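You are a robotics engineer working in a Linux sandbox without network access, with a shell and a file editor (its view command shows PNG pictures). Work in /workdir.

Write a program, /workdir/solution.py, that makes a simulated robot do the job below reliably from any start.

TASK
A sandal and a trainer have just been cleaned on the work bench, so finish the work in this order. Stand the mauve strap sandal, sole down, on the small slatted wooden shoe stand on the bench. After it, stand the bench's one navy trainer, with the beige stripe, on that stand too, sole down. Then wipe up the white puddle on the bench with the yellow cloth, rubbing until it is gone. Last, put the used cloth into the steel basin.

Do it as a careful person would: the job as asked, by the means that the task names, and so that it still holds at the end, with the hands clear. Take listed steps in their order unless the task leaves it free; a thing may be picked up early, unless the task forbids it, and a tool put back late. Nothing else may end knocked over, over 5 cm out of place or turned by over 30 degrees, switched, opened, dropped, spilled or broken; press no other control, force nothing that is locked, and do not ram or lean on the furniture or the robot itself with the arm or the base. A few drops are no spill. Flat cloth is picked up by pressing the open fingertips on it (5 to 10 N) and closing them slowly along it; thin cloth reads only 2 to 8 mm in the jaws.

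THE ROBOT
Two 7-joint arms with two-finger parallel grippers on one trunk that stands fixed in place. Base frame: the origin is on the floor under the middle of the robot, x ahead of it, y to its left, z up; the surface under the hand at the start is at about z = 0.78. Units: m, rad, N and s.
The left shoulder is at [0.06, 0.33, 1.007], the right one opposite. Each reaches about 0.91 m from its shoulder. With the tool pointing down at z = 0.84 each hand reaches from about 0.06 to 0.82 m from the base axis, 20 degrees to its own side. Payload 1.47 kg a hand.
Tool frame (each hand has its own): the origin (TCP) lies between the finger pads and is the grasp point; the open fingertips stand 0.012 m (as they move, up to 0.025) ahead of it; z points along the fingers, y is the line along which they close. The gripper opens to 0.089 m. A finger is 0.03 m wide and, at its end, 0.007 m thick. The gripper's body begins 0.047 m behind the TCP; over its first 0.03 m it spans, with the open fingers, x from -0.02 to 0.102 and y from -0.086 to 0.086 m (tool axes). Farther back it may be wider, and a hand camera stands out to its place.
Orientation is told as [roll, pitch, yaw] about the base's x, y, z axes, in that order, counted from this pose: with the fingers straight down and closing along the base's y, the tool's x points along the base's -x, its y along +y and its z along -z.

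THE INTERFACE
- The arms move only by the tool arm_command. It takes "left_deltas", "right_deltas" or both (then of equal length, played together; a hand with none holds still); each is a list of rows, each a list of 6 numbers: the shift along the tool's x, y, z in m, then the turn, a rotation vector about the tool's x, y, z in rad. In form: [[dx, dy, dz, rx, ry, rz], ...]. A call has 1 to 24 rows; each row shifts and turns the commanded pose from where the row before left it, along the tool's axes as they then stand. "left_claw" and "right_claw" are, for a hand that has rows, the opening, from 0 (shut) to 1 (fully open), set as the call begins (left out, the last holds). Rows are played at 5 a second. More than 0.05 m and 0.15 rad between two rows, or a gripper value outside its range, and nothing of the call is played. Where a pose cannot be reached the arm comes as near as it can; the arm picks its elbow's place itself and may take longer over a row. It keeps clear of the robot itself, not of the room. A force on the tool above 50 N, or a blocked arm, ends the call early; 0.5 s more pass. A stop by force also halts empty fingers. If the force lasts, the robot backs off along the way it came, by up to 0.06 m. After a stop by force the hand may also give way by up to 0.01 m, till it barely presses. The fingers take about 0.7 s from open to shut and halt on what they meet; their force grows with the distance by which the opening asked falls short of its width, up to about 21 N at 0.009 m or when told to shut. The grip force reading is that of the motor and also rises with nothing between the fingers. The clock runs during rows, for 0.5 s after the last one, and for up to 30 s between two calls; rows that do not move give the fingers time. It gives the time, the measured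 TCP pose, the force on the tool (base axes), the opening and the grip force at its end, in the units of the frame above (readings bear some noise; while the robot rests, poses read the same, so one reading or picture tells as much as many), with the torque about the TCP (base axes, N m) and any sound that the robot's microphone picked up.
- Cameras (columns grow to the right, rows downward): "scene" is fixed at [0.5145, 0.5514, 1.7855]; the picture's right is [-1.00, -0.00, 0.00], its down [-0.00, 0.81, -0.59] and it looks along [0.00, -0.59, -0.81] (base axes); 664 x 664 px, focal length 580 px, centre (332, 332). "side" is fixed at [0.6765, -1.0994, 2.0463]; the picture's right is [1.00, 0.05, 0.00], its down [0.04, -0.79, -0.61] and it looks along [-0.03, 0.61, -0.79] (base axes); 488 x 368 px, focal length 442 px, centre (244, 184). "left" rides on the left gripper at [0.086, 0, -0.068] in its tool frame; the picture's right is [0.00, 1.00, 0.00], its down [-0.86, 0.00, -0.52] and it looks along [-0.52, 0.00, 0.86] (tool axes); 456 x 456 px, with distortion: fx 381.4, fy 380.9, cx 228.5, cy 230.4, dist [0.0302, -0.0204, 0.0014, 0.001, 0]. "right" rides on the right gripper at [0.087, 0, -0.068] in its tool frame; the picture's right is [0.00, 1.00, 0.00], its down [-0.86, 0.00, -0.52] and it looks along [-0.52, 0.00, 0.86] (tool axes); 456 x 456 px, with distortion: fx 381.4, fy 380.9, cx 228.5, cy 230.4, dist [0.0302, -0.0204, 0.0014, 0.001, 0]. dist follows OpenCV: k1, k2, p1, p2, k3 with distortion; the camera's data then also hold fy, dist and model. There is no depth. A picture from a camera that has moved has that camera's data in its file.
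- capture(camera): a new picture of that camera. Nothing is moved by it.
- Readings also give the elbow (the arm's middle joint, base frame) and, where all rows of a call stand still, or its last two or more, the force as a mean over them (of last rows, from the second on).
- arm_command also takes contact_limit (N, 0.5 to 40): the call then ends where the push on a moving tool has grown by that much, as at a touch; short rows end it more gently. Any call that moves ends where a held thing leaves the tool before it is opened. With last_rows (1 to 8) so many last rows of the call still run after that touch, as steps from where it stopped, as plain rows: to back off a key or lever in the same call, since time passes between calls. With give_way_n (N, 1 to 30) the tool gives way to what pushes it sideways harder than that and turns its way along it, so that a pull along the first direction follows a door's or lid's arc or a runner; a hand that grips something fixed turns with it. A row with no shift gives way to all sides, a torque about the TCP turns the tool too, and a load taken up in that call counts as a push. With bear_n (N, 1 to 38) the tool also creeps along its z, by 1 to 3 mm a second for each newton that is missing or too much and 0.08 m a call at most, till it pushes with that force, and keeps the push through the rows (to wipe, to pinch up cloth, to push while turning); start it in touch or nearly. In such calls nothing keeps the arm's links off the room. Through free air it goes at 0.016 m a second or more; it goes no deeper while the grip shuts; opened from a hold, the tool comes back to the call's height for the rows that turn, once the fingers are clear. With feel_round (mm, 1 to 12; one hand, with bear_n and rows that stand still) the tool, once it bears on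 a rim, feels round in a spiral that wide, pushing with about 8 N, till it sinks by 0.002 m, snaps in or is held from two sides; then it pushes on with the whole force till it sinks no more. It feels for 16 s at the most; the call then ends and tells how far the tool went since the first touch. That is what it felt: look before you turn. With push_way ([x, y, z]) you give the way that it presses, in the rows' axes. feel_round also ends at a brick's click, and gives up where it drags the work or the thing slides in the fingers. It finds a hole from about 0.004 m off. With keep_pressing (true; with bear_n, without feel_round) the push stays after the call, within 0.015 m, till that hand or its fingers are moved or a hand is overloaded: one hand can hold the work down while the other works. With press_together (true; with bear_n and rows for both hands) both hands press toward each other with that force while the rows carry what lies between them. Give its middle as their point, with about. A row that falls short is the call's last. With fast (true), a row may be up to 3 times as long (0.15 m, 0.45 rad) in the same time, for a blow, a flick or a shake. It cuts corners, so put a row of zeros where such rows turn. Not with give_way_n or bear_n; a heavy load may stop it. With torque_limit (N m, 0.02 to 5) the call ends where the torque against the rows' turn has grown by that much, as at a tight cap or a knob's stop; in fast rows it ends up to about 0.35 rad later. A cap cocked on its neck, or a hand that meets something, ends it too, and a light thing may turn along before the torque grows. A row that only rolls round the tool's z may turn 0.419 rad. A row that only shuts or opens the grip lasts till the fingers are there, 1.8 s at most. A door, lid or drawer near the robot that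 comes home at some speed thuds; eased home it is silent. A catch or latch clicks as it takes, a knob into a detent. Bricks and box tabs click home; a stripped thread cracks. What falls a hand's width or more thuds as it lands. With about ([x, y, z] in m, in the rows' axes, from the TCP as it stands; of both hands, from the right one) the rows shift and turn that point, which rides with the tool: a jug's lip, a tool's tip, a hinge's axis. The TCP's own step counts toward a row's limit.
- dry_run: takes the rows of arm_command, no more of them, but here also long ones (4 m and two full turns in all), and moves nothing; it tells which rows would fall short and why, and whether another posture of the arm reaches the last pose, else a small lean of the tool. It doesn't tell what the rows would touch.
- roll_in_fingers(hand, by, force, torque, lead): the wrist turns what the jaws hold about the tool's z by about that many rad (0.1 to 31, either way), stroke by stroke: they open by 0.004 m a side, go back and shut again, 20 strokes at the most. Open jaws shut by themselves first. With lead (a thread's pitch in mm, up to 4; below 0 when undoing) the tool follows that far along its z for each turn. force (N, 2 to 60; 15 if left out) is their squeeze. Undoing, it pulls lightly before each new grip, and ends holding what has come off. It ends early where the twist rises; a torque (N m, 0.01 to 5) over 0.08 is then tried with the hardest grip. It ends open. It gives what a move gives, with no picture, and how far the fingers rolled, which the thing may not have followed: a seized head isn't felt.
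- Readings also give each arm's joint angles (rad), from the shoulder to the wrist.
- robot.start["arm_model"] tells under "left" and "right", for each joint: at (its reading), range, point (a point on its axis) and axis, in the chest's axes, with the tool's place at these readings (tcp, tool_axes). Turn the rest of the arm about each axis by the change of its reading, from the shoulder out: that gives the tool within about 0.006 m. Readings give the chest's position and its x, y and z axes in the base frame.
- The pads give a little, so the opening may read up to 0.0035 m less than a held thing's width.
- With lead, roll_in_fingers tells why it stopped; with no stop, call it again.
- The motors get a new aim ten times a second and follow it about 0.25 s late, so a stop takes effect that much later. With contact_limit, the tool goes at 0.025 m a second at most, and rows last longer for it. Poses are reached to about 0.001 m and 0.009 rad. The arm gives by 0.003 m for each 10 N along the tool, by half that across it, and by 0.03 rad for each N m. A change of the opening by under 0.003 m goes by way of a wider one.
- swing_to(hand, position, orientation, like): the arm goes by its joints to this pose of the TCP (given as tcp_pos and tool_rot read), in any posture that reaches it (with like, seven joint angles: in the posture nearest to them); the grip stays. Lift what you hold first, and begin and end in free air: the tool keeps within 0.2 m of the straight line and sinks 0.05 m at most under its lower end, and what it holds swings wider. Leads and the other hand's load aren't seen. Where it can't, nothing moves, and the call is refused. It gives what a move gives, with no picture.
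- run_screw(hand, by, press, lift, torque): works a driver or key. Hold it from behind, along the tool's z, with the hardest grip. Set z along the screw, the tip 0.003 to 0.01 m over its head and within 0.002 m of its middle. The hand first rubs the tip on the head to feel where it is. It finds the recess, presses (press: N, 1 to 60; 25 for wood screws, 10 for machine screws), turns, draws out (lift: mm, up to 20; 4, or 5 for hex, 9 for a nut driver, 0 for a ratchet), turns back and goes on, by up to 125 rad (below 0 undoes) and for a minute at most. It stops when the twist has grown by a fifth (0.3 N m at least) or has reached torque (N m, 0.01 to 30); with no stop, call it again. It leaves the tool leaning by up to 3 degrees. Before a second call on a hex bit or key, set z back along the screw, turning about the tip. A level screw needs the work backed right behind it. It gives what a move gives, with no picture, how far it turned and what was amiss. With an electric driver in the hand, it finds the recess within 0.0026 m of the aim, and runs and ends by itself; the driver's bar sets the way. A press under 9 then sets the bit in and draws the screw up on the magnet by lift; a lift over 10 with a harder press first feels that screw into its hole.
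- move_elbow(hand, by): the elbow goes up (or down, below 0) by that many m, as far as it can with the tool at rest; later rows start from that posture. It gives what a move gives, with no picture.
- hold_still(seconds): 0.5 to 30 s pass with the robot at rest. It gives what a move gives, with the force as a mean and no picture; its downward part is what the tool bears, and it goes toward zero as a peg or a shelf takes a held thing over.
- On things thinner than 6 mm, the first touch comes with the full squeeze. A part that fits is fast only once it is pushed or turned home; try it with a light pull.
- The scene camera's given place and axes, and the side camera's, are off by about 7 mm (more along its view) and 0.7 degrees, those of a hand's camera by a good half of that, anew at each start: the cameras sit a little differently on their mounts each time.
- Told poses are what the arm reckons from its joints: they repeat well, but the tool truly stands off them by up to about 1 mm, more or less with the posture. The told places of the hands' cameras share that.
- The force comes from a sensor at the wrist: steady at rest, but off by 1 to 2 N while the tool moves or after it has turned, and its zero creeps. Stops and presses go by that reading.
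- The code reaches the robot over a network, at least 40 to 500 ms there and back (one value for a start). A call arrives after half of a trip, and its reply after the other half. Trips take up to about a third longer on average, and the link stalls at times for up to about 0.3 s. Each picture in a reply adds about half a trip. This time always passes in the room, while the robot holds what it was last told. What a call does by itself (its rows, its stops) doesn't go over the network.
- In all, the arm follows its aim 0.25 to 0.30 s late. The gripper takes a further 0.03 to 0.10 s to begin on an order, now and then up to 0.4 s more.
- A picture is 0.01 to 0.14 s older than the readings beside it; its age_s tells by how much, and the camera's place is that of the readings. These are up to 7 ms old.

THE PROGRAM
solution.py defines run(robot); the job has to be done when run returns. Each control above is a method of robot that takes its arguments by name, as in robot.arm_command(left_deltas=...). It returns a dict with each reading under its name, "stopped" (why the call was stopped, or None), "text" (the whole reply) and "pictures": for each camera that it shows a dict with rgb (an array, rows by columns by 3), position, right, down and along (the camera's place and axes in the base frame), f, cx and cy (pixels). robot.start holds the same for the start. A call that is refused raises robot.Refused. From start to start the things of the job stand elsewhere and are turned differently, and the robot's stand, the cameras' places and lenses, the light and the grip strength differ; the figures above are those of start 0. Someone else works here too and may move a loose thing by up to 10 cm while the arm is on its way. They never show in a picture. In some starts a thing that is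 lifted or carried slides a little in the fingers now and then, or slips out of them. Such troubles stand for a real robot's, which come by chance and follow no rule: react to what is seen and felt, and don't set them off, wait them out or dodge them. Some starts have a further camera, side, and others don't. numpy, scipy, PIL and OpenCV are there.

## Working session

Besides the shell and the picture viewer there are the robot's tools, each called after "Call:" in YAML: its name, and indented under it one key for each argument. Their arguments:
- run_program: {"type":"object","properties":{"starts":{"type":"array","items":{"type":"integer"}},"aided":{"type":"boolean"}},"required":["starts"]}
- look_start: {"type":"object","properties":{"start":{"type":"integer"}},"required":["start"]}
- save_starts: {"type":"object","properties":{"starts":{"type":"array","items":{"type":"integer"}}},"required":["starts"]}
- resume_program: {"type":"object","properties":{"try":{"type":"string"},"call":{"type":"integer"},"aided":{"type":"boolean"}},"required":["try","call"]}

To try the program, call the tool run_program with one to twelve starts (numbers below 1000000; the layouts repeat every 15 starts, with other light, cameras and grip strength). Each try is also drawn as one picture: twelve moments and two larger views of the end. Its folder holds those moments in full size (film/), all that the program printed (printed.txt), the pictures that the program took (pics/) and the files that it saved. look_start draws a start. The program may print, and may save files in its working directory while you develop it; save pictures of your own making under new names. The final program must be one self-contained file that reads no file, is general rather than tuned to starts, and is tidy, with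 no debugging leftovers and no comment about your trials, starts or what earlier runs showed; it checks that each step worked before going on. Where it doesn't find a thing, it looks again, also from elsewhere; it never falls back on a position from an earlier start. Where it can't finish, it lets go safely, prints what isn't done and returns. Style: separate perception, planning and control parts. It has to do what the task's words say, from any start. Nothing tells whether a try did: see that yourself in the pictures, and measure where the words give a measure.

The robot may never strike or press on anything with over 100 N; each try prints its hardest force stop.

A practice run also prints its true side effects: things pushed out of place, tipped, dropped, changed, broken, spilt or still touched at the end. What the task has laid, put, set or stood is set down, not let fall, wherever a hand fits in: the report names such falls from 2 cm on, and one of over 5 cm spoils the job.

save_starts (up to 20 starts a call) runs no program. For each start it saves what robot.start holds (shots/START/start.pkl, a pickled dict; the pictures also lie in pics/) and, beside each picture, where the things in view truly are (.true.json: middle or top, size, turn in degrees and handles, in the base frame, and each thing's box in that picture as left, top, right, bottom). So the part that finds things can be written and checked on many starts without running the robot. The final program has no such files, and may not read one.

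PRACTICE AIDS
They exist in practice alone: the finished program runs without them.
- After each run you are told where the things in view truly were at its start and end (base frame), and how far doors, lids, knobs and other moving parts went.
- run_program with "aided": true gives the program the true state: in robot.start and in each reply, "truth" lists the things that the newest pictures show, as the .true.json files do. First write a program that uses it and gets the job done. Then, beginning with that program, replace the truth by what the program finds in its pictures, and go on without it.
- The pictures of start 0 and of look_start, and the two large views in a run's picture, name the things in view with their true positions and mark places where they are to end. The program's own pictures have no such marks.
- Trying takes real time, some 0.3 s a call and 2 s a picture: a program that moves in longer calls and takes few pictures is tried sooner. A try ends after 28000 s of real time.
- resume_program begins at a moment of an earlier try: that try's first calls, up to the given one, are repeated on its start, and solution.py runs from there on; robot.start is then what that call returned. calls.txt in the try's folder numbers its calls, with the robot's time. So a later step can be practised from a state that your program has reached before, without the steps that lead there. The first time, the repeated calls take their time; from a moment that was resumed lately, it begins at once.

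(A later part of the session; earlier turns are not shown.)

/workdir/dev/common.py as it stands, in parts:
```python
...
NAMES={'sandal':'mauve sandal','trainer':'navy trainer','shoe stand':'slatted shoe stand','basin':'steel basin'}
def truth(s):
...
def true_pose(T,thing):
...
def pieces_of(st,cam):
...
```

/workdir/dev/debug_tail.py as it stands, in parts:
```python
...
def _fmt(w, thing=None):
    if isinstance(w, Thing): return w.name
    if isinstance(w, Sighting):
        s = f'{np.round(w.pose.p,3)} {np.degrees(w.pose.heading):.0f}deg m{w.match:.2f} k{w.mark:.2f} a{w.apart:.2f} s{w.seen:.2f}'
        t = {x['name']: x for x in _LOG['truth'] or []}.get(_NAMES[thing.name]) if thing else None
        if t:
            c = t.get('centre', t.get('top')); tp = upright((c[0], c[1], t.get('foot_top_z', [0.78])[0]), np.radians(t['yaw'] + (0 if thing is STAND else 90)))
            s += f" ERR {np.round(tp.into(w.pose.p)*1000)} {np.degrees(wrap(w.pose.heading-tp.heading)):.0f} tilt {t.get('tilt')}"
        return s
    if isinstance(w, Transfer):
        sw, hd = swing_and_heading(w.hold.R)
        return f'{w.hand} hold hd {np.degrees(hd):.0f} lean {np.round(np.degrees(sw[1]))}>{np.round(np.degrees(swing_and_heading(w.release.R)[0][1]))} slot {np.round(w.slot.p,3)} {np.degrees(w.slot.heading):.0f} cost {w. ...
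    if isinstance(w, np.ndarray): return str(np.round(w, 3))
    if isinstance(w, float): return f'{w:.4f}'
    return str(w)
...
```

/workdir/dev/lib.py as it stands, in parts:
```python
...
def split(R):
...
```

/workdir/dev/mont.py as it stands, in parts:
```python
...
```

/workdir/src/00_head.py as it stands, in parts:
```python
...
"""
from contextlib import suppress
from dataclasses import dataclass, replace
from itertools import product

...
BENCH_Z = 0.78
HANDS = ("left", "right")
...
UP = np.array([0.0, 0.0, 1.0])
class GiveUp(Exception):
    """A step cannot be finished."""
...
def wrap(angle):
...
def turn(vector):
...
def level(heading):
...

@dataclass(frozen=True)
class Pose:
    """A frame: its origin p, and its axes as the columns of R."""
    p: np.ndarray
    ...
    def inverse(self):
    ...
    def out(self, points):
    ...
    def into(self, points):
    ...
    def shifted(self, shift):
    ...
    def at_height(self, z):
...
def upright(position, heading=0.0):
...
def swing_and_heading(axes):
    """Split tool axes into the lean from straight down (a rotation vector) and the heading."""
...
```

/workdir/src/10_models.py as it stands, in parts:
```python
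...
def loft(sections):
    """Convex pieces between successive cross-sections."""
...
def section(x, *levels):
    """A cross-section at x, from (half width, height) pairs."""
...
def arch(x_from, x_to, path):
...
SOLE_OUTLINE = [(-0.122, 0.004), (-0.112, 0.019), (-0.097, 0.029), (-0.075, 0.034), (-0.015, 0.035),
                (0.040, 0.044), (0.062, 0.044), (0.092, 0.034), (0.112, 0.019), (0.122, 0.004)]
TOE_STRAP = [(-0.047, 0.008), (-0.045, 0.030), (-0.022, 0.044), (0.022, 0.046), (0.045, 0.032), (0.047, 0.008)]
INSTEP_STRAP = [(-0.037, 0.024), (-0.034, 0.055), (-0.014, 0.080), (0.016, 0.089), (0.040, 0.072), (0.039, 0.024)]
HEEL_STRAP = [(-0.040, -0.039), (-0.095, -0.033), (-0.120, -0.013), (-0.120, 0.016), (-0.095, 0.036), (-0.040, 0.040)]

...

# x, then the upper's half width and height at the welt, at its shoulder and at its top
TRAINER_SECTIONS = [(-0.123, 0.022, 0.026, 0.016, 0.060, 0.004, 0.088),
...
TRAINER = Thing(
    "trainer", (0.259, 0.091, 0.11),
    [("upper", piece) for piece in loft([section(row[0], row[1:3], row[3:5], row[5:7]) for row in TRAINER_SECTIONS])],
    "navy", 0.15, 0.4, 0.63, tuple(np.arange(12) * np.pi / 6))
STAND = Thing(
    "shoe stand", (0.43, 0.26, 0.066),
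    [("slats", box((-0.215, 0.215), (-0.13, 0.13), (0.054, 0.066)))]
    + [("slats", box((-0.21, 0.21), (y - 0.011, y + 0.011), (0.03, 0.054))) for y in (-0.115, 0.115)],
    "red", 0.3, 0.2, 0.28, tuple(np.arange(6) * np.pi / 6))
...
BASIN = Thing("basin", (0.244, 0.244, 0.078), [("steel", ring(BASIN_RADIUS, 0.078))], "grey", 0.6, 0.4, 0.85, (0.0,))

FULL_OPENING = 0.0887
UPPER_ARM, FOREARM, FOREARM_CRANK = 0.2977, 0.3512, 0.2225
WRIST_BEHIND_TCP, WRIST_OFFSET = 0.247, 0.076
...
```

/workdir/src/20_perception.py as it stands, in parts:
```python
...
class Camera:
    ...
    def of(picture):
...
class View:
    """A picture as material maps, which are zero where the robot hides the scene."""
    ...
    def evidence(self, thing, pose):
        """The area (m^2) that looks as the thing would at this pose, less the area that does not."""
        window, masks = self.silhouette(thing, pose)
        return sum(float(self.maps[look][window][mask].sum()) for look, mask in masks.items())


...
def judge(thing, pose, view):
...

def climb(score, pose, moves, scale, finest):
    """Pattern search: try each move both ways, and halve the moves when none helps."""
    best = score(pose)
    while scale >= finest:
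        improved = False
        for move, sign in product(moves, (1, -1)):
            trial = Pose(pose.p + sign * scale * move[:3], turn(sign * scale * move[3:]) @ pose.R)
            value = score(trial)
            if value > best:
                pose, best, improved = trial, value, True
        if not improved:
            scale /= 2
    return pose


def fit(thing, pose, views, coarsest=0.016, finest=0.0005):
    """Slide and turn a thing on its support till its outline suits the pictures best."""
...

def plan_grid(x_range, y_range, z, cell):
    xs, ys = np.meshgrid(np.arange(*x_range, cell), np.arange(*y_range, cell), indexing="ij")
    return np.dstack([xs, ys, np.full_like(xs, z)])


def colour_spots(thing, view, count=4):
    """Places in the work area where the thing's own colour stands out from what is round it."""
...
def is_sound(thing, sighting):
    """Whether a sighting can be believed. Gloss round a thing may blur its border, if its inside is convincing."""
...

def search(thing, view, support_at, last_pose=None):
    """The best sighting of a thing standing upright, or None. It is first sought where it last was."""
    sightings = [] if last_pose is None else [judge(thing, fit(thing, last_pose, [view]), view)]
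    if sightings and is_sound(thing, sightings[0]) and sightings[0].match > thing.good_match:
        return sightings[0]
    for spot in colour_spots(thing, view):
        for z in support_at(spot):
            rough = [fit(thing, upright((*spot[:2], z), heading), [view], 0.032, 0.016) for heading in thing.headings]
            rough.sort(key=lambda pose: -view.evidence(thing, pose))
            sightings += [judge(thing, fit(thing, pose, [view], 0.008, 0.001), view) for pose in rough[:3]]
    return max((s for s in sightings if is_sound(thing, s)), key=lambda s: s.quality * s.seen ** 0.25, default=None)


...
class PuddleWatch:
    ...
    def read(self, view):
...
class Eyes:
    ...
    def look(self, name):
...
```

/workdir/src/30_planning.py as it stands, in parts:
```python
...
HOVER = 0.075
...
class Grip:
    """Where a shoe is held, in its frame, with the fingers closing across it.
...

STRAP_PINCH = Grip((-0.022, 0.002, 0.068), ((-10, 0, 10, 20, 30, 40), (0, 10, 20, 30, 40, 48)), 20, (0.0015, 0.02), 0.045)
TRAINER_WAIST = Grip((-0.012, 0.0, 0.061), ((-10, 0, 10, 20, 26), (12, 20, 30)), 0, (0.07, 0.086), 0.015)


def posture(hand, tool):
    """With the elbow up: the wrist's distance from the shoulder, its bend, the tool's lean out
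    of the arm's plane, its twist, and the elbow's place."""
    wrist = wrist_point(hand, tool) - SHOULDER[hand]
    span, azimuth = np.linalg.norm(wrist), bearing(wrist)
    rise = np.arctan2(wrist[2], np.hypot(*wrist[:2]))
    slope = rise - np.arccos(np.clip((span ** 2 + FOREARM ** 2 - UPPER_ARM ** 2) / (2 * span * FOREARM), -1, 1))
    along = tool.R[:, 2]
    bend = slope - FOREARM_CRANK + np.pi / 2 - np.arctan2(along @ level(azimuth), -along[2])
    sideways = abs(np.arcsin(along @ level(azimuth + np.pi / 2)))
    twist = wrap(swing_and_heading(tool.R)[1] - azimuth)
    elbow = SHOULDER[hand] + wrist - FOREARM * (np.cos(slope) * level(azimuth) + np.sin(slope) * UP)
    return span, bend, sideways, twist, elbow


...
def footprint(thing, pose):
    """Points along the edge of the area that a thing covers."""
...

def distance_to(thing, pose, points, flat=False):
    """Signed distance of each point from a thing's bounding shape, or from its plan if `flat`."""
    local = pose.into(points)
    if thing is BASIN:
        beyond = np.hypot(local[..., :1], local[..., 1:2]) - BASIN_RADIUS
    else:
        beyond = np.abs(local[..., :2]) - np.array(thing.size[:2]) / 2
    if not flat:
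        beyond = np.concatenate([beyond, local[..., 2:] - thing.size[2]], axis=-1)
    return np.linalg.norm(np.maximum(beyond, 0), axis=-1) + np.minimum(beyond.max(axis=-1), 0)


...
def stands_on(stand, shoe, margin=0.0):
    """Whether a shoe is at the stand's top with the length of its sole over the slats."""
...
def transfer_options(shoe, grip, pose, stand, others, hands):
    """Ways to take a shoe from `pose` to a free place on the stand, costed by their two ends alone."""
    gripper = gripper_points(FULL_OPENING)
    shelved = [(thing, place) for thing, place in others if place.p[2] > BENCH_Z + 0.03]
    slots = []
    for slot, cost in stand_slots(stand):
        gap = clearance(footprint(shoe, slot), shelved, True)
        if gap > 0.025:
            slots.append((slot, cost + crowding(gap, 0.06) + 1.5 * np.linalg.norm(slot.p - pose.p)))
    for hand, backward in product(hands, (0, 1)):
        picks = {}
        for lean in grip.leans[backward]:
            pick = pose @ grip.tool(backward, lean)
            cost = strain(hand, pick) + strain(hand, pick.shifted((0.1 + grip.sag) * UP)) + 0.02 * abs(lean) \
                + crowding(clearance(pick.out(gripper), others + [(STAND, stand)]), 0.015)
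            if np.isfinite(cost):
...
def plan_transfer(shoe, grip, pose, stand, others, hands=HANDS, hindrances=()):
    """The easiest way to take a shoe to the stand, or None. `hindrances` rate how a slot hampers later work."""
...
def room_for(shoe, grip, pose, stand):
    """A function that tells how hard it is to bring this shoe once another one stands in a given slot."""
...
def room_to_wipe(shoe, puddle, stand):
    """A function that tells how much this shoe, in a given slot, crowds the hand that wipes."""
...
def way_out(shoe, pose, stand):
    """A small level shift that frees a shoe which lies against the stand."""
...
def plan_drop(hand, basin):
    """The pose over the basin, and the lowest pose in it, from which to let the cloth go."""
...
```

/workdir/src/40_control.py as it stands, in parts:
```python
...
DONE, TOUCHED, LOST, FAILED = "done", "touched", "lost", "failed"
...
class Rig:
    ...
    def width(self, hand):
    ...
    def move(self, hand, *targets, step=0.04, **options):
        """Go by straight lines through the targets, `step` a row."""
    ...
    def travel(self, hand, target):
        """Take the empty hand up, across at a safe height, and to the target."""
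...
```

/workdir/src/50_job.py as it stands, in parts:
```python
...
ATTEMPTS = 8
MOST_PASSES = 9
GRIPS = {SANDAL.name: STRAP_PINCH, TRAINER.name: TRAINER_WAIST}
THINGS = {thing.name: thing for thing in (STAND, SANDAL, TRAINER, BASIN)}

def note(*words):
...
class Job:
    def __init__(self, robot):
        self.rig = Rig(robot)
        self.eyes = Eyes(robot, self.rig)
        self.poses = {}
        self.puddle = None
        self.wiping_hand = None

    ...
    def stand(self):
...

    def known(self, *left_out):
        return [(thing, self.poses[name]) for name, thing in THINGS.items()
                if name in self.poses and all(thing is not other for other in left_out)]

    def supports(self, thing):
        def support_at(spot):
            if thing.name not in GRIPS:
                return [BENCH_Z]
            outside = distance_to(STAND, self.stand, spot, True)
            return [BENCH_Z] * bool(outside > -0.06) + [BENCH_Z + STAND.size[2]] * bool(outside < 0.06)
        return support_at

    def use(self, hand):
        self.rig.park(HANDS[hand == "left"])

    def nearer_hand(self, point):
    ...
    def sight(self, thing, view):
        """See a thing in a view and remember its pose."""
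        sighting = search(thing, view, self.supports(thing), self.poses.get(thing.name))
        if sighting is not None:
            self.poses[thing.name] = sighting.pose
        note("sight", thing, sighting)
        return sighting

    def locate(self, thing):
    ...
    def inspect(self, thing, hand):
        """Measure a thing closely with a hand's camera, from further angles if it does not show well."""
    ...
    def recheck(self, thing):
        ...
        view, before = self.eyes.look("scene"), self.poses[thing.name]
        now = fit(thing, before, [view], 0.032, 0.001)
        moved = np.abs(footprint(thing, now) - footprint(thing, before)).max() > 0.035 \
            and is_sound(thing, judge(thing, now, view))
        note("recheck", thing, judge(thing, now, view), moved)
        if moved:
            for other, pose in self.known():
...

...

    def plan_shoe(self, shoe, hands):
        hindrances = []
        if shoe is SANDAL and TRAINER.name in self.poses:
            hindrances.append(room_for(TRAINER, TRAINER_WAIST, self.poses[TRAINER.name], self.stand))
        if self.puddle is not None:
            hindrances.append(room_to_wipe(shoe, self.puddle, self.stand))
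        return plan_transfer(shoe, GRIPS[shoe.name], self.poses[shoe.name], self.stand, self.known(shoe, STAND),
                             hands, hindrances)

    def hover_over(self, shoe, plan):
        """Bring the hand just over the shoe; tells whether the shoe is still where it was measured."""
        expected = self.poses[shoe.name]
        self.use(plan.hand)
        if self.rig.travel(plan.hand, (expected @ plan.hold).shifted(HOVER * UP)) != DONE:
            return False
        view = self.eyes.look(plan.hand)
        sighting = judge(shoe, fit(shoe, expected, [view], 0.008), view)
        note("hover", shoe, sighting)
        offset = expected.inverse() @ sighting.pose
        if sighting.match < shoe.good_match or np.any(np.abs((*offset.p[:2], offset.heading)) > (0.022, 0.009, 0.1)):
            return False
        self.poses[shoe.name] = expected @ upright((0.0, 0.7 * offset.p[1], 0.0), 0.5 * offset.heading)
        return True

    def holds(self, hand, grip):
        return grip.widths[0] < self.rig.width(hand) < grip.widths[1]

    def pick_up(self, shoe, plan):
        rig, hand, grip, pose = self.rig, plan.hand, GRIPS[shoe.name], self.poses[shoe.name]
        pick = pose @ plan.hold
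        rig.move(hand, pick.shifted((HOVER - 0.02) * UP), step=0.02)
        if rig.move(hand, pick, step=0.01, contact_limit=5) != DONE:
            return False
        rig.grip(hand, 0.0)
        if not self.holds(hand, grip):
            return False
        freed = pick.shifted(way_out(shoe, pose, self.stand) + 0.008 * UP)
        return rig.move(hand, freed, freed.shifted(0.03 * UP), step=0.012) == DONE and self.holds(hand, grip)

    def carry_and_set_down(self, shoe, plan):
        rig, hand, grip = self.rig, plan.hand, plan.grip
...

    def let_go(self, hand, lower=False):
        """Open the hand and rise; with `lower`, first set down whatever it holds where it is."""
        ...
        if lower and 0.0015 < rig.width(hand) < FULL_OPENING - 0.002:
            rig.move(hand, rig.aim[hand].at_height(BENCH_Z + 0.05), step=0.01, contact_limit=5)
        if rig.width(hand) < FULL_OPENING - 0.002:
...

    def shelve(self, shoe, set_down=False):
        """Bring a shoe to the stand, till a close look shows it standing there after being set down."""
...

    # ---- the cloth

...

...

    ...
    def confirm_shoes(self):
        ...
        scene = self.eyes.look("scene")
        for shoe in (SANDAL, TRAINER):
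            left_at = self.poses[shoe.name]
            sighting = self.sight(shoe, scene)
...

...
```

View /workdir/view/m.png

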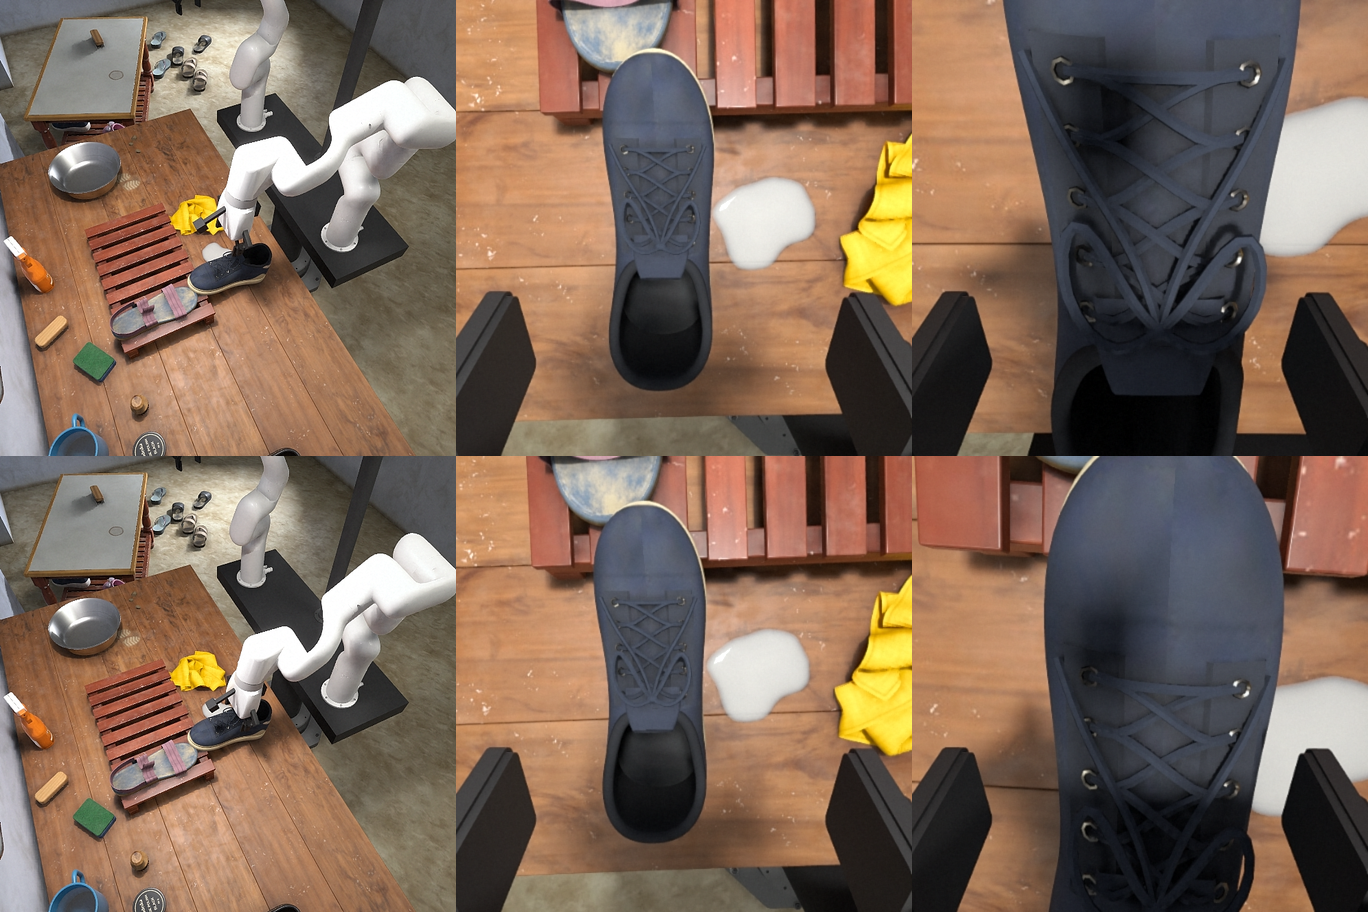

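```bash
cd /workdir; cp -r src dev/src_before_regrip; python3 - <<'E'
def sub(path, old, new, n=1):
    s=open(path).read(); assert s.count(old)==n, (path, old, s.count(old)); open(path,'w').write(s.replace(old,new))
def between(path, a, b, new):
    s=open(path).read(); i=s.index(a); k=s.index(b,i); open(path,'w').write(s[:i]+new+s[k:])
h='src/00_head.py'; m='src/10_models.py'; v='src/20_perception.py'; p='src/30_planning.py'; c='src/40_control.py'; j='src/50_job.py'
sub(h,'from contextlib','from collections import Counter\nfrom contextlib')
sub(h,'from itertools','from functools import partial\nfrom itertools')
sub(m,'@dataclass(frozen=True)\nclass Thing:\n','''@dataclass(frozen=True, eq=False)
class Thing:
    """`mark` is the thing's own colour. A sighting needs `least_mark` and `least_match` to be
    believed, and `good_match` to be acted on. `headings` are the turns from which a search begins."""
''')
between(m,'HEEL_STRAP =','# x, then','''CREASED_INSTEP_STRAP = [(-0.037, 0.024), (-0.036, 0.042), (0.036, 0.042), (0.037, 0.024)]
HEEL_STRAP = [(-0.040, -0.039), (-0.095, -0.033), (-0.120, -0.013), (-0.120, 0.016), (-0.095, 0.036), (-0.040, 0.040)]


def sandal_pieces(instep_strap):
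    footbed = loft([section(x, (width, 0.014), (width, 0.017)) for x, width in SOLE_OUTLINE])
    straps = arch(0.039, 0.071, TOE_STRAP) + arch(-0.037, -0.006, instep_strap) \\
        + loft([np.array([(x, y, 0.027), (x, y, 0.049)]) for x, y in HEEL_STRAP])
    return [("footbed", piece) for piece in footbed] + [("strap", piece) for piece in straps]


SANDAL = Thing("sandal", (0.244, 0.096, 0.09), sandal_pieces(INSTEP_STRAP),
               "mauve", 0.2, 0.4, 0.73, tuple(np.arange(12) * np.pi / 6))
# The instep strap stays folded once it has been pinched.
CREASED_SANDAL = replace(SANDAL, pieces=sandal_pieces(CREASED_INSTEP_STRAP))

''')
sub(m,'FULL_OPENING = 0.0887\n','''
def standing(z, pose):
    return upright((*pose.p[:2], z), pose.heading)


def propped(shoe, stand, pose):
    """The pose of a shoe that lies about here, with one end on the stand's edge and the other on the bench."""
    local = stand.into(pose.p)[:2]
    beyond = np.abs(local) - np.array(STAND.size[:2]) / 2
    axis = np.argmax(beyond)
    outward = np.sign(local[axis]) * stand.R[:, axis]
    flat = standing(BENCH_Z, pose)
    extent = np.linalg.norm((outward @ flat.R)[:2] * shoe.size[:2]) / 2 - 0.01
    overhang = np.clip(beyond[axis], 0, extent - 0.01)
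    tilt = np.arcsin(min(STAND.size[2] / (extent + 1.06 * overhang), 0.65))
    return Pose(flat.p + (overhang - beyond[axis]) * outward + extent * np.sin(tilt) * UP,
                turn(tilt * np.cross(UP, outward)) @ flat.R)


FULL_OPENING = 0.0887
''')
between(v,'def climb(','def plan_grid','''def fit(thing, pose, view, coarsest=0.016, finest=0.0005, rest=lambda pose: pose):
    """Slide and turn a thing, in ever smaller moves, till its outline suits the picture best.
    `rest` gives the pose in which it lies at each place."""
    moves = [(level(pose.heading), 0.0), (level(pose.heading + np.pi / 2), 0.0)]
    if len(thing.headings) > 1:
        moves.append((np.zeros(3), 2 / thing.size[0]))
    best, scale = view.evidence(thing, rest(pose)), coarsest
    while scale >= finest:
        improved = False
        for (shift, angle), step in product(moves, (scale, -scale)):
            trial = Pose(pose.p + step * shift, turn(step * angle * UP) @ pose.R)
            value = view.evidence(thing, rest(trial))
            if value > best:
                pose, best, improved = trial, value, True
        if not improved:
            scale /= 2
    return rest(pose)


''')
between(v,'def search(','CELL = ','''def search(thing, view, rests_at, last_pose=None):
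    """The best sighting of a thing, or None. It is first sought where it last was.
    `rests_at` gives the ways in which it may lie at a place."""
    def best_of(poses):
        sightings = [judge(thing, pose, view) for pose in poses]
        return max((s for s in sightings if is_sound(thing, s)), key=lambda s: s.quality * s.seen ** 0.25, default=None)

    poses = [] if last_pose is None else [fit(thing, last_pose, view, rest=rest) for rest in rests_at(last_pose.p)]
    nearby = best_of(poses)
    if nearby is not None and nearby.match > thing.good_match:
        return nearby
    for spot in colour_spots(thing, view):
        for rest in rests_at(spot):
            rough = [fit(thing, upright(spot, heading), view, 0.032, 0.016, rest) for heading in thing.headings]
            rough.sort(key=lambda pose: -view.evidence(thing, pose))
            poses += [fit(thing, pose, view, 0.008, 0.001, rest) for pose in rough[:3]]
    return best_of(poses)


''')
sub(v,'"""The area (m^2) that looks as','"""The area (pixels) that looks as')
between(p,'STRAP_PINCH =','def posture','''STRAP_PINCH = Grip((-0.022, 0.002, 0.068), ((-10, 0, 10, 20, 30, 40), (0, 10, 20, 30, 40, 48)), 20, (0.0015, 0.02), 0.045)
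FOLD_PINCH = replace(STRAP_PINCH, point=(-0.022, 0.0, 0.057), sag=0.055)
SOLE_WAIST = Grip((-0.022, 0.0, 0.026), ((-10, 0, 10, 20, 30, 40), (0, 10, 20, 30, 40)), 0, (0.06, 0.082), 0.015)
TRAINER_WAIST = Grip((-0.012, 0.0, 0.061), ((-10, 0, 10, 20, 26), (12, 20, 30)), 0, (0.07, 0.086), 0.015)
GRIPS = {SANDAL: (STRAP_PINCH,), CREASED_SANDAL: (SOLE_WAIST, FOLD_PINCH), TRAINER: (TRAINER_WAIST,)}


''')
sub(p,'''def distance_to(''','''def displacement(thing, before, after):
    return np.linalg.norm(footprint(thing, after) - footprint(thing, before), axis=1).max()


def distance_to(''')
sub(p,'if gap > 0.025:','if gap > 0.012:')
sub(j,'GRIPS = {SANDAL.name: STRAP_PINCH, TRAINER.name: TRAINER_WAIST}\n','')
sub(j,'        self.puddle = None\n','        self.dropped = set()\n        self.failures = Counter()\n        self.puddle = None\n')
between(j,'    def known(','    def use(','''    def known(self, *left_out):
        names = [thing.name for thing in left_out if thing is not None]
        return [(THINGS[name], pose) for name, pose in self.poses.items() if name not in names]

    def rests_at(self, thing, spot):
        """The ways in which a thing may lie at about this place."""
        if thing not in GRIPS:
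            return [partial(standing, BENCH_Z)]
        outside = distance_to(STAND, self.stand, spot, True)
        rests = [(partial(standing, BENCH_Z), outside > -0.06),
                 (partial(standing, BENCH_Z + STAND.size[2]), outside < 0.06),
                 (partial(propped, thing, self.stand), thing.name in self.dropped and -0.06 < outside < 0.14)]
        return [rest for rest, possible in rests if possible]

''')
sub(j,'self.supports(thing)','partial(self.rests_at, thing)')
sub(j,'''        now = fit(thing, before, [view], 0.032, 0.001)
        moved = np.abs(footprint(thing, now) - footprint(thing, before)).max() > 0.035 \\
            and is_sound(thing, judge(thing, now, view))
''','''        now = fit(thing, before, view, 0.032, 0.001)
        moved = displacement(thing, before, now) > 0.04 and is_sound(thing, judge(thing, now, view))
''')
between(j,'    def plan_shoe(','    def carry_and_set_down','''    def plan_shoe(self, shoe, hands):
        """The easiest transfer, or None. A grip counts as harder each time that it fails."""
        hindrances = []
        if shoe is not TRAINER and TRAINER.name in self.poses:
            hindrances.append(room_for(TRAINER, TRAINER_WAIST, self.poses[TRAINER.name], self.stand))
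        if self.puddle is not None:
            hindrances.append(room_to_wipe(shoe, self.puddle, self.stand))
        plans = [plan_transfer(shoe, grip, self.poses[shoe.name], self.stand, self.known(shoe, STAND), hands, hindrances)
                 for grip in GRIPS[shoe]]
        return min(filter(None, plans), default=None,
                   key=lambda plan: plan.cost + 2 * GRIPS[shoe].index(plan.grip) + 4 * self.failures[plan.grip])

    def hover_over(self, shoe, plan):
        pose = self.poses[shoe.name]
        self.use(plan.hand)
        return self.rig.travel(plan.hand, (pose @ plan.hold).shifted(HOVER * pose.R[:, 2])) == DONE

    def still_there(self, shoe, hand):
        """Whether the hovering hand sees the shoe where it was measured; if so, its place is refined."""
        expected, view = self.poses[shoe.name], self.eyes.look(hand)
        sighting = judge(shoe, fit(shoe, expected, view, 0.008), view)
        note("hover", shoe, sighting)
        offset = expected.inverse() @ sighting.pose
        if sighting.match < shoe.good_match or np.any(np.abs((*offset.p[:2], offset.heading)) > (0.022, 0.009, 0.1)):
            return False
        self.poses[shoe.name] = expected @ upright((0.0, 0.7 * offset.p[1], 0.0), 0.5 * offset.heading)
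        return True

    def holds(self, hand, grip):
        return grip.widths[0] < self.rig.width(hand) < grip.widths[1]

    def pick_up(self, shoe, plan):
        rig, hand, grip, pose = self.rig, plan.hand, plan.grip, self.poses[shoe.name]
        pick = pose @ plan.hold
        rig.move(hand, pick.shifted((HOVER - 0.02) * pose.R[:, 2]), step=0.02)
        if rig.move(hand, pick, step=0.01, contact_limit=5) != DONE:
            return False
        rig.grip(hand, 0.0)
        if not self.holds(hand, grip):
            return False
        freeing = way_out(shoe, pose, self.stand) + 0.008 * UP
        slope = np.linalg.norm(pose.R[:2, 2])
        lifted = upright(pose.p + freeing + (0.03 + 0.15 * slope) * UP, pose.heading) @ plan.hold
        return rig.move(hand, pick.shifted(freeing), lifted, step=0.012) == DONE and self.holds(hand, grip)

''')
sub(j,'at_height(BENCH_Z + 0.05), step=0.01','at_height(BENCH_Z + 0.025), step=0.01')
between(j,'    def shelve(','    # ---- the cloth','''    def transfer(self, shoe, plan):
        """Take the shoe under the hovering hand to its slot and let go; tells whether it was set down there."""
        set_down = self.pick_up(shoe, plan) and self.carry_and_set_down(shoe, plan)
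        note("set down", set_down)
        self.let_go(plan.hand, lower=not set_down)
        if not set_down:
            self.dropped.add(shoe.name)
            self.failures[plan.grip] += 1
        return set_down

    def shelve(self, shoe, set_down=False):
        """Bring a shoe to the stand, till a close look shows it standing where it was set down."""
        hand, doubted = self.nearer_hand(self.stand.p), None
        for attempts_left in range(ATTEMPTS, -1, -1):
            if not set_down:
                self.locate(shoe)
                plan = self.plan_shoe(shoe, HANDS)
                hand = plan.hand if plan else self.nearer_hand(self.poses[shoe.name].p)
            expected, sighting = self.poses[shoe.name], self.inspect(shoe, hand)
            if sighting is None:
                set_down = False
                continue
            shelved = stands_on(self.stand, sighting.pose)
            if shelved and (set_down and displacement(shoe, expected, sighting.pose) < 0.06 or attempts_left == 0):
                return
            plan = self.plan_shoe(shoe, (hand,)) or self.plan_shoe(shoe, HANDS)
            note("plan", plan)
            if shelved and plan is None:
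                return
            set_down = False
            if attempts_left and plan is not None and self.hover_over(shoe, plan):
                hand = plan.hand
                measured_twice = doubted is not None and displacement(shoe, doubted, sighting.pose) < 0.01
                doubted = sighting.pose
                if self.still_there(shoe, hand) or measured_twice:
                    set_down, doubted = self.transfer(shoe, plan), None
                    shoe = CREASED_SANDAL if shoe is SANDAL else shoe
        raise GiveUp(f"the {shoe.name} could not be stood on the stand")

''')
sub(j,'''        for shoe in (SANDAL, TRAINER):
            left_at''','''        for shoe in (CREASED_SANDAL, TRAINER):
            left_at''')
E
sed -i "s/return f'{w.hand} hold hd/return f'{w.hand} z{w.grip.point[2]} hold hd/" dev/debug_tail.py
sed -i "s/s = f'{np.round(w.pose.p,3)} {np.degrees(w.pose.heading):.0f}deg/s = f'{np.round(w.pose.p,3)} {np.degrees(w.pose.heading):.0f}deg t{np.degrees(np.arccos(min(1,w.pose.R[2,2]))):.0f}/" dev/debug_tail.py
cat dev/t_search.py dev/t_plan.py
```

```text
from common import *
for s in range(20):
    S=pickle.load(open(f'shots/{s}/start.pkl','rb')); T=truth(s)
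    for cam in ('scene','side')[:int(sys.argv[1])]:
        p=S['pictures'][cam]; v=View(p['rgb'],Camera.of(p),pieces_of(S,cam)); line=f'{s:2d} {cam:5s}'; t0=time.time()
        for th in (SANDAL,TRAINER,STAND,BASIN):
            tp=true_pose(T,th); j=search(th,v,lambda spot:[BENCH_Z])
            if j is None:
                j=judge(th,fit(th,tp,[v]),v); line+=' NONE'
            dh=np.degrees(wrap(j.pose.heading-tp.heading)); dh=(dh+90)%180-90 if th is STAND else 0 if th is BASIN else dh
            d=(j.pose.p-tp.p)*1000
            line+=f' |{d[0]:4.0f}{d[1]:4.0f}{dh:4.0f} {j.match:.2f} {j.mark:.2f} {j.apart:.2f} {j.seen:.1f}'
        print(line,f'{time.time()-t0:.0f}s',flush=True)
from common import *
def f(w):
    if w is None: return 'None'
    L=lambda h:np.degrees(swing_and_heading(h.R)[0][1])
    return f'{w.hand[0]} hd{np.degrees(swing_and_heading(w.hold.R)[1]):4.0f} ln{L(w.hold):4.0f}>{L(w.release):4.0f} slot {np.round(w.slot.p[:2],3)} {np.degrees(w.slot.heading):.0f} c{w.cost:.1f}'
for s in range(15):
    T=truth(s); st=true_pose(T,STAND); sa=true_pose(T,SANDAL); tr=true_pose(T,TRAINER); ba=true_pose(T,BASIN); t0=time.time(); pd=Patch(np.repeat(ring(0.05,0)+st.p+[-0.222,0.01,0],40,0),None,1)
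    a=plan_transfer(SANDAL,STRAP_PINCH,sa,st,[(TRAINER,tr),(BASIN,ba)],hindrances=[room_for(TRAINER,TRAINER_WAIST,tr,st),room_to_wipe(SANDAL,pd,st)])
    b=plan_transfer(TRAINER,TRAINER_WAIST,tr,st,[(SANDAL,st@a.slot),(BASIN,ba)],hindrances=[room_to_wipe(TRAINER,pd,st)])
    ob=[(SANDAL,st@a.slot),(TRAINER,st@b.slot),(BASIN,ba),(STAND,st)]
    c=np.array(T['yellow cloth']['centre']); c[2]=BENCH_Z; pud=ring(0.05,0)+st.p+[-0.222,0.01,0]
    w=wiping_strokes(pud,0.015,0,st,ob); g=lambda r:f'{r[0]:.1f} {np.degrees(np.linalg.norm(swing_and_heading(r[1])[0])):.0f} {np.degrees(swing_and_heading(r[1])[1]):.0f}'
    d=plan_drop('right',ba)
    print(s,f(a),'|',f(b),'|',g(plan_press('right',[c],FULL_OPENING,ob,0.2)),'|',g(plan_press('right',along_strokes(w),0,ob,0.2,0.0)),'|',g((d[0],d[2].R)),np.round(d[2].p-ba.p,3),f'{time.time()-t0:.1f}s')
```

```bash
cd /workdir; cat > dev/t_prop.py <<'E'
from common import *
import re
for run in sys.argv[1:]:
    P=pickle.load(open(f'runs/{run}/pics.pkl','rb')); L=open(f'runs/{run}/log.txt').read().split('\n')
    on=False; job=Job.__new__(Job); job.dropped={'sandal','trainer'}; last={}; T={}
    for a,b in zip(L,L[1:]):
        if 'set down False' in a: on=True
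        m=re.match(r'   pic (\d+)',a)
        if m:
            p=P[int(m.group(1))]; T.update({t['name']:t for t in p['truth']})
        if m and on and 'sight' in b:
            th=CREASED_SANDAL if 'sandal' in b else TRAINER
            job.poses={STAND.name:true_pose(T,STAND)}
            v=View(p['rgb'],Camera.of(p),pieces_of(p['state'],p['cam'])); t0=time.time()
            j=search(th,v,partial(job.rests_at,th),last.get(th)); t=T[NAMES[th.name]]
            if j is None: print(run,p['cam'],th.name,None); continue
            last[th]=j.pose
            c=j.pose.out((0,0,0.018 if th is CREASED_SANDAL else 0.056))
            print(run[4:],p['cam'][:5].ljust(5),th.name,np.round((c-t['centre'])*1000),round(np.degrees(wrap(j.pose.heading-np.radians(t['yaw']+90)))),'tilt',round(np.degrees(np.arccos(min(1,j.pose.R[2,2])))),t.get('tilt'),f'm{j.match:.2f} a{j.apart:.2f} s{j.seen:.2f} {time.time()-t0:.1f}s')
E
python3 dev/t_prop.py 009_start129 009_start121 009_start124 009_start120 008_start112 008_start110 009_start127 009_start128 | cut -c1-110
```

```text
start129 scene sandal [11. -9.  0.] -1 tilt 0 0 m0.86 a0.89 s0.78 1.3s
start129 left  sandal [5. 3. 0.] 1 tilt 0 0 m0.93 a0.82 s1.00 0.1s
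start129 scene sandal [10. -8.  0.] 0 tilt 0 0 m0.88 a0.87 s0.57 0.0s
start129 left  sandal [5. 2. 0.] 1 tilt 0 0 m0.93 a0.81 s1.00 0.1s
start129 left  sandal [5. 3. 0.] 0 tilt 0 0 m0.94 a0.43 s1.00 3.0s
start129 scene trainer [15. -8.  0.] 1 tilt 0 0 m0.72 a0.99 s1.00 0.8s
start129 left  trainer [6. 2. 0.] 0 tilt 0 0 m0.80 a0.93 s1.00 0.1s
start129 scene trainer [ 11. -29. -35.] -8 tilt 0 19 m0.83 a0.92 s0.85 0.1s
start129 left  trainer [ 5. -0.  2.] 0 tilt 19 19 m0.83 a0.90 s1.00 0.1s
start129 scene trainer [ 10. -30. -35.] -6 tilt 0 19 m0.89 a0.96 s0.51 0.0s
start129 left  trainer [6. 0. 2.] 1 tilt 20 19 m0.83 a0.90 s1.00 0.1s
start129 scene trainer [ 10. -31. -35.] -5 tilt 0 19 m0.83 a0.92 s0.43 0.0s
start129 left  trainer [ 6. -0.  2.] 0 tilt 20 19 m0.83 a0.89 s1.00 0.1s
start121 scene sandal [-1. 13.  0.] -2 tilt 0 0 m0.84 a0.61 s0.99 2.2s
start121 left  sandal [2. 2. 0.] 0 tilt 0 0 m0.84 a0.67 s1.00 0.1s
start121 scene sandal [ 1. 13.  0.] -1 tilt 0 0 m0.79 a0.63 s0.69 0.1s
start121 left  sandal [3. 1. 0.] 0 tilt 0 0 m0.83 a0.68 s1.00 0.1s
start121 scene sandal [ 0. 12.  0.] -1 tilt 0 0 m0.80 a0.61 s0.68 0.1s
start121 left  sandal [2. 1. 0.] -1 tilt 0 0 m0.84 a0.67 s1.00 0.1s
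start124 scene sandal [-6.  2.  0.] 0 tilt 0 0 m0.74 a0.89 s1.00 2.5s
start124 left  sandal [-4. -2.  0.] -1 tilt 0 0 m0.93 a0.51 s1.00 0.1s
start124 left  sandal [-4. -2.  0.] 0 tilt 0 0 m0.94 a0.76 s1.00 0.1s
start124 scene trainer [-12.   8.   0.] -1 tilt 0 0 m0.75 a0.95 s1.00 1.3s
start124 right trainer [ 4. -1.  0.] 1 tilt 0 0 m0.77 a0.95 s1.00 0.1s
start124 scene trainer [-9.  5.  0.] 1 tilt 0 0 m0.74 a0.98 s1.00 0.0s
start124 right trainer [ 1. -1.  0.] 1 tilt 0 0 m0.78 a0.86 s1.00 0.0s
start124 right trainer [ 5. -2.  0.] 1 tilt 0 0 m0.82 a0.93 s1.00 1.2s
start120 scene sandal [-9. 28.  0.] 1 tilt 0 0 m0.74 a0.93 s1.00 1.6s
start120 left  sandal [-0. -2.  0.] 1 tilt 0 0 m0.93 a0.82 s1.00 0.1s
start120 scene sandal [-8. 28.  0.] 0 tilt 0 0 m0.77 a0.91 s0.92 0.1s
start120 left  sandal [-0. -1.  0.] 1 tilt 0 0 m0.93 a0.81 s1.00 0.1s
start120 scene sandal [-8. 29.  0.] 0 tilt 0 0 m0.79 a0.91 s0.92 0.1s
start120 left  sandal [-0. -2.  0.] 1 tilt 0 0 m0.94 a0.82 s1.00 0.1s
start112 scene trainer [ 0. 17.  0.] 2 tilt 0 0 m0.77 a0.96 s1.00 0.8s
start112 right trainer [1. 1. 0.] 1 tilt 0 0 m0.81 a0.87 s1.00 0.0s
start112 scene trainer [-2. 16.  0.] 3 tilt 0 0 m0.80 a0.93 s0.95 0.0s
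start112 right trainer [-1.  1.  0.] 1 tilt 0 0 m0.79 a0.83 s1.00 0.0s
start112 right trainer [4. 1. 0.] 0 tilt 0 0 m0.82 a0.93 s1.00 1.2s
start110 scene trainer [11. -3.  0.] 2 tilt 0 0 m0.82 a0.92 s0.91 1.3s
start110 right trainer [-2.  6.  0.] 0 tilt 0 0 m0.77 a0.88 s1.00 0.1s
start110 right trainer [5. 5. 0.] 0 tilt 0 0 m0.80 a0.93 s1.00 0.6s
start127 scene sandal [11.  0.  0.] -2 tilt 0 0 m0.62 a0.95 s1.00 1.0s
start127 left  sandal [-1.  2.  0.] -1 tilt 0 0 m0.90 a0.83 s1.00 0.0s
start127 scene sandal [11.  1.  0.] -3 tilt 0 0 m0.62 a0.94 s0.99 1.1s
start127 left  sandal [-1.  2.  0.] -1 tilt 0 0 m0.90 a0.83 s1.00 0.0s
start127 scene sandal [11.  1.  0.] -3 tilt 0 0 m0.63 a0.94 s0.99 1.1s
start127 left  sandal [-0.  2.  0.] -1 tilt 0 0 m0.90 a0.83 s1.00 0.0s
start128 scene sandal [6. 1. 0.] -2 tilt 0 0 m0.87 a0.84 s0.84 1.9s
start128 left  sandal [3. 2. 0.] 0 tilt 0 0 m0.96 a0.62 s1.00 0.0s
start128 left  sandal [3. 3. 0.] -1 tilt 0 0 m0.96 a0.53 s1.00 1.8s
start128 scene trainer [20. 12. 34.] 6 tilt 18 0 m0.81 a0.80 s1.00 1.4s
start128 left  trainer [5. 3. 0.] 1 tilt 0 0 m0.79 a0.89 s1.00 0.1s
start128 scene trainer [19. 13. 34.] 5 tilt 18 0 m0.80 a0.80 s1.00 0.0s
start128 left  trainer [5. 3. 0.] 1 tilt 0 0 m0.79 a0.89 s1.00 0.1s
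start128 scene trainer [18. 13. 34.] 6 tilt 18 0 m0.80 a0.79 s1.00 0.0s
start128 left  trainer [4. 3. 0.] 1 tilt 0 0 m0.79 a0.89 s1.00 0.1s
start128 scene trainer [-2.  1.  0.] 1 tilt 0 0 m0.81 a0.79 s1.00 0.0s
start128 left  trainer [5. 3. 0.] 1 tilt 0 0 m0.79 a0.88 s1.00 0.0s
```

```bash
cd /workdir; sed -i 's/lambda spot:\[BENCH_Z\]/lambda spot:[partial(standing,BENCH_Z)]/; s/fit(th,tp,\[v\])/fit(th,tp,v)/' dev/t_search.py; python3 dev/t_search.py 1 | cut -c1-170; cat > dev/t_plan4.py <<'E'
from common import *
def f(w):
    if w is None: return 'None'
    L=lambda h:np.degrees(swing_and_heading(h.R)[0][1])
    return f'{w.hand[0]} hd{np.degrees(swing_and_heading(w.hold.R)[1]):4.0f} ln{L(w.hold):4.0f}>{L(w.release):4.0f} slot {np.round(w.slot.p[:2],3)} {np.degrees(w.slot.heading):.0f} c{w.cost:.1f}'
for s in range(15):
    T=truth(s); st=true_pose(T,STAND); sa=true_pose(T,SANDAL); tr=true_pose(T,TRAINER); ba=true_pose(T,BASIN); t0=time.time()
    print(s,*[f(plan_transfer(SANDAL,g,sa,st,[(TRAINER,tr),(BASIN,ba)],hindrances=[room_for(TRAINER,TRAINER_WAIST,tr,st)]))+' |' for g in (SOLE_WAIST,FOLD_PINCH)], [round(plan_drop('right',ba.shifted(0.1*level(a)))[0],1) for a in (0,-1.57,1.57,3.14)])
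E
python3 dev/t_plan4.py
```

```text
 0 scene |  15   8  -1 0.94 0.40 0.78 1.0 |  17   6   1 0.80 0.66 0.93 1.0 |  16   8  -0 0.76 0.84 0.99 1.0 |  18  13   0 0.99 1.00 0.82 1.0 2s
 1 scene |   8 -13  -2 0.89 0.42 0.90 1.0 |   8 -13   1 0.80 0.72 0.95 1.0 |  10 -14   0 0.79 0.88 0.98 1.0 |  15 -14   0 1.00 1.00 0.63 1.0 2s
 2 scene |  -2  -2  -1 0.94 0.37 0.81 1.0 |  -1  -6   1 0.76 0.60 0.96 1.0 |   2  -6   0 0.76 0.83 0.99 1.0 |   6  -8   0 1.00 1.00 0.70 1.0 2s
 3 scene |   8 -21   1 0.77 0.49 0.94 1.0 |   2 -17  -1 0.72 0.63 0.92 1.0 |   5 -14  -0 0.58 0.70 0.98 1.0 |   6 -11   0 1.00 1.00 0.89 1.0 2s
 4 scene |   7   3  -1 0.92 0.47 0.82 1.0 |   8   0   2 0.87 0.79 0.87 1.0 |  12  -3   0 0.73 0.84 0.93 1.0 |  15  -1   0 1.00 1.00 0.79 1.0 2s
 5 scene |  -9 -23  -2 0.64 0.47 0.92 1.0 |  -6 -19   0 0.62 0.56 0.97 1.0 | -13 -10   0 0.66 0.79 0.98 1.0 |  -7 -14   0 1.00 1.00 0.89 1.0 2s
 6 scene |   6  -3   1 0.86 0.37 0.90 1.0 |   5  -3   2 0.73 0.58 0.97 1.0 |   6  -5   0 0.74 0.85 0.98 1.0 |   7   1   0 1.00 1.00 0.91 1.0 3s
 7 scene |  -7  24  -1 0.78 0.53 0.86 1.0 | -19  21  -2 0.68 0.58 0.96 1.0 |  -5  14   0 0.80 0.89 0.96 1.0 |  -1   0   0 1.00 1.00 0.78 1.0 3s
 8 scene | -15   5  -1 0.73 0.49 0.93 1.0 | -12   3   0 0.72 0.63 1.00 1.0 | -13   2   0 0.59 0.76 0.99 1.0 | -10  -7   0 1.00 1.00 0.66 1.0 2s
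 9 scene | -10  -3  -0 0.86 0.39 0.88 1.0 |  -5  -5   3 0.63 0.48 0.99 1.0 |  -6  -5   1 0.70 0.81 0.98 1.0 |  -3   4   0 1.00 1.00 0.80 1.0 2s
10 scene |   1  -6  -0 0.91 0.35 0.84 1.0 |   3 -11   2 0.75 0.59 0.96 1.0 |   3  -7   1 0.78 0.87 0.98 1.0 |   9  -7   0 1.00 1.00 0.82 1.0 3s
11 scene |  -4  22  -1 0.79 0.65 0.86 1.0 | -10  14   0 0.71 0.65 0.97 1.0 |  -3   8   0 0.92 0.96 0.92 1.0 |  -2  -5   0 1.00 1.00 0.73 1.0 3s
12 scene |  -8  54  -1 0.82 0.33 0.68 1.0 | -21  38  -1 0.62 0.50 0.97 1.0 | -10  29   0 0.94 0.97 0.90 1.0 |  -5   9   0 1.00 1.00 0.76 1.0 2s
13 scene |  18  12  -1 0.84 0.43 0.93 1.0 |  24  19   2 0.80 0.74 0.88 1.0 |  21  15   1 0.73 0.85 0.97 1.0 |  22  36   0 0.97 0.99 0.98 1.0 2s
14 scene |   2 -19  -4 0.78 0.54 0.87 1.0 |  -5 -15  -1 0.81 0.75 0.96 0.7 |  -2 -14   0 0.70 0.83 0.98 1.0 |  -3 -19   0 1.00 1.00 0.87 1.0 3s
15 scene |  -9  -1  -1 0.91 0.49 0.83 1.0 NONE |  -9  -1   2 0.91 0.88 0.97 0.3 |  -9  -4  -0 0.83 0.90 0.96 1.0 | -10   1   0 1.00 1.00 0.74 1.0 3s
16 scene | -16   8  -3 0.88 0.47 0.87 1.0 | -22   8   0 0.89 0.84 0.92 0.9 | -18   3  -1 0.73 0.84 0.97 1.0 | -23  11   0 1.00 1.00 0.65 1.0 2s
17 scene |  -4 -19   2 0.76 0.56 0.72 1.0 |  -8 -11  -1 0.61 0.53 1.00 1.0 | -10  -6  -0 0.83 0.90 0.97 1.0 | -10  -8   0 0.98 0.99 0.93 1.0 2s
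18 scene |  -1   3  -1 0.92 0.43 0.87 1.0 |  -9  -0   2 0.84 0.75 0.77 1.0 |   3   3   0 0.66 0.78 0.96 1.0 |   8   7   0 1.00 1.00 0.84 1.0 1s
19 scene |  -7  -3  -1 0.91 0.48 0.86 1.0 |  -6  -4   2 0.83 0.77 0.97 1.0 |  -6  -3   0 0.75 0.86 0.96 1.0 |  -4   4   0 1.00 1.00 0.88 1.0 2s
0 l hd 180 ln  -0>  -0 slot [-0.13  0.  ] -90 c1.4 | l hd 180 ln  10>  10 slot [-0.1  0. ] -90 c1.5 | [np.float64(2.0), np.float64(1.1), np.float64(0.6), np.float64(0.1)]
1 l hd 180 ln  -0>  -0 slot [-0.1  0. ] -90 c1.5 | l hd 180 ln  -0>  -0 slot [-0.1  0. ] -90 c1.5 | [np.float64(2.1), np.float64(0.7), np.float64(0.9), np.float64(0.1)]
2 l hd 180 ln  20>  20 slot [-0.15  0.  ] -90 c4.0 | l hd 180 ln  10>  30 slot [-0.13  0.  ] -90 c3.0 | [np.float64(3.3), np.float64(2.0), np.float64(1.1), np.float64(0.5)]
3 l hd 180 ln  10>  10 slot [-0.13  0.  ] -90 c1.8 | l hd 180 ln  10>  20 slot [-0.13  0.  ] -90 c1.9 | [np.float64(0.0), np.float64(0.0), np.float64(0.0), np.float64(0.0)]
4 l hd 180 ln  20>  20 slot [-0.13  0.  ] -90 c3.4 | l hd 180 ln  10>  30 slot [-0.1  0. ] -90 c3.3 | [np.float64(0.5), np.float64(0.0), np.float64(0.0), np.float64(0.0)]
5 l hd 180 ln  40>  40 slot [-0.15  0.  ] -90 c10.5 | l hd 180 ln  20>  40 slot [-0.13  -0.015] -99 c8.4 | [np.float64(1.4), np.float64(0.5), np.float64(0.4), np.float64(0.0)]
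6 l hd 180 ln  -0>  -0 slot [0.1 0. ] -90 c1.6 | l hd 180 ln  -0>  -0 slot [0.1 0. ] -90 c1.6 | [np.float64(3.0), np.float64(1.1), np.float64(1.6), np.float64(0.4)]
7 l hd  -0 ln -20> -20 slot [-0.13  0.  ] 90 c2.5 | l hd   0 ln -10> -20 slot [-0.13  0.  ] 90 c2.3 | [np.float64(5.3), np.float64(3.1), np.float64(1.8), np.float64(0.9)]
8 l hd 180 ln  40>  40 slot [ 0.02  -0.028] -99 c12.5 | l hd 180 ln  30>  48 slot [ 0.02  -0.015] -99 c10.3 | [np.float64(2.8), np.float64(1.1), np.float64(1.3), np.float64(0.3)]
9 l hd 180 ln  10>  10 slot [0.1 0. ] -90 c2.0 | l hd 180 ln  10>  10 slot [-0.13  0.  ] -90 c2.0 | [np.float64(2.2), np.float64(0.7), np.float64(1.1), np.float64(0.2)]
10 l hd   0 ln  -0>  -0 slot [-0.1  0. ] 90 c1.5 | l hd   0 ln  -0>  -0 slot [-0.1  0. ] 90 c1.5 | [np.float64(2.2), np.float64(1.1), np.float64(0.7), np.float64(0.2)]
11 l hd   0 ln -10> -10 slot [-0.1  0. ] 90 c1.8 | l hd   0 ln -10> -10 slot [-0.13  0.  ] 90 c2.0 | [np.float64(0.5), np.float64(0.0), np.float64(0.0), np.float64(0.0)]
12 l hd 180 ln  10>  10 slot [0.1 0. ] -90 c1.7 | l hd 180 ln  10>  10 slot [0.1 0. ] -90 c2.0 | [np.float64(1.1), np.float64(0.3), np.float64(0.4), np.float64(0.0)]
13 l hd 180 ln  -0>  -0 slot [0.1 0. ] -90 c1.3 | l hd 180 ln  -0>  -0 slot [-0.1  0. ] -90 c1.4 | [np.float64(1.8), np.float64(0.7), np.float64(0.7), np.float64(0.0)]
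14 l hd   0 ln -10> -10 slot [-0.1  0. ] 90 c1.8 | l hd   0 ln -10> -10 slot [-0.13  0.  ] 90 c2.0 | [np.float64(3.6), np.float64(2.2), np.float64(1.1), np.float64(0.5)]
```

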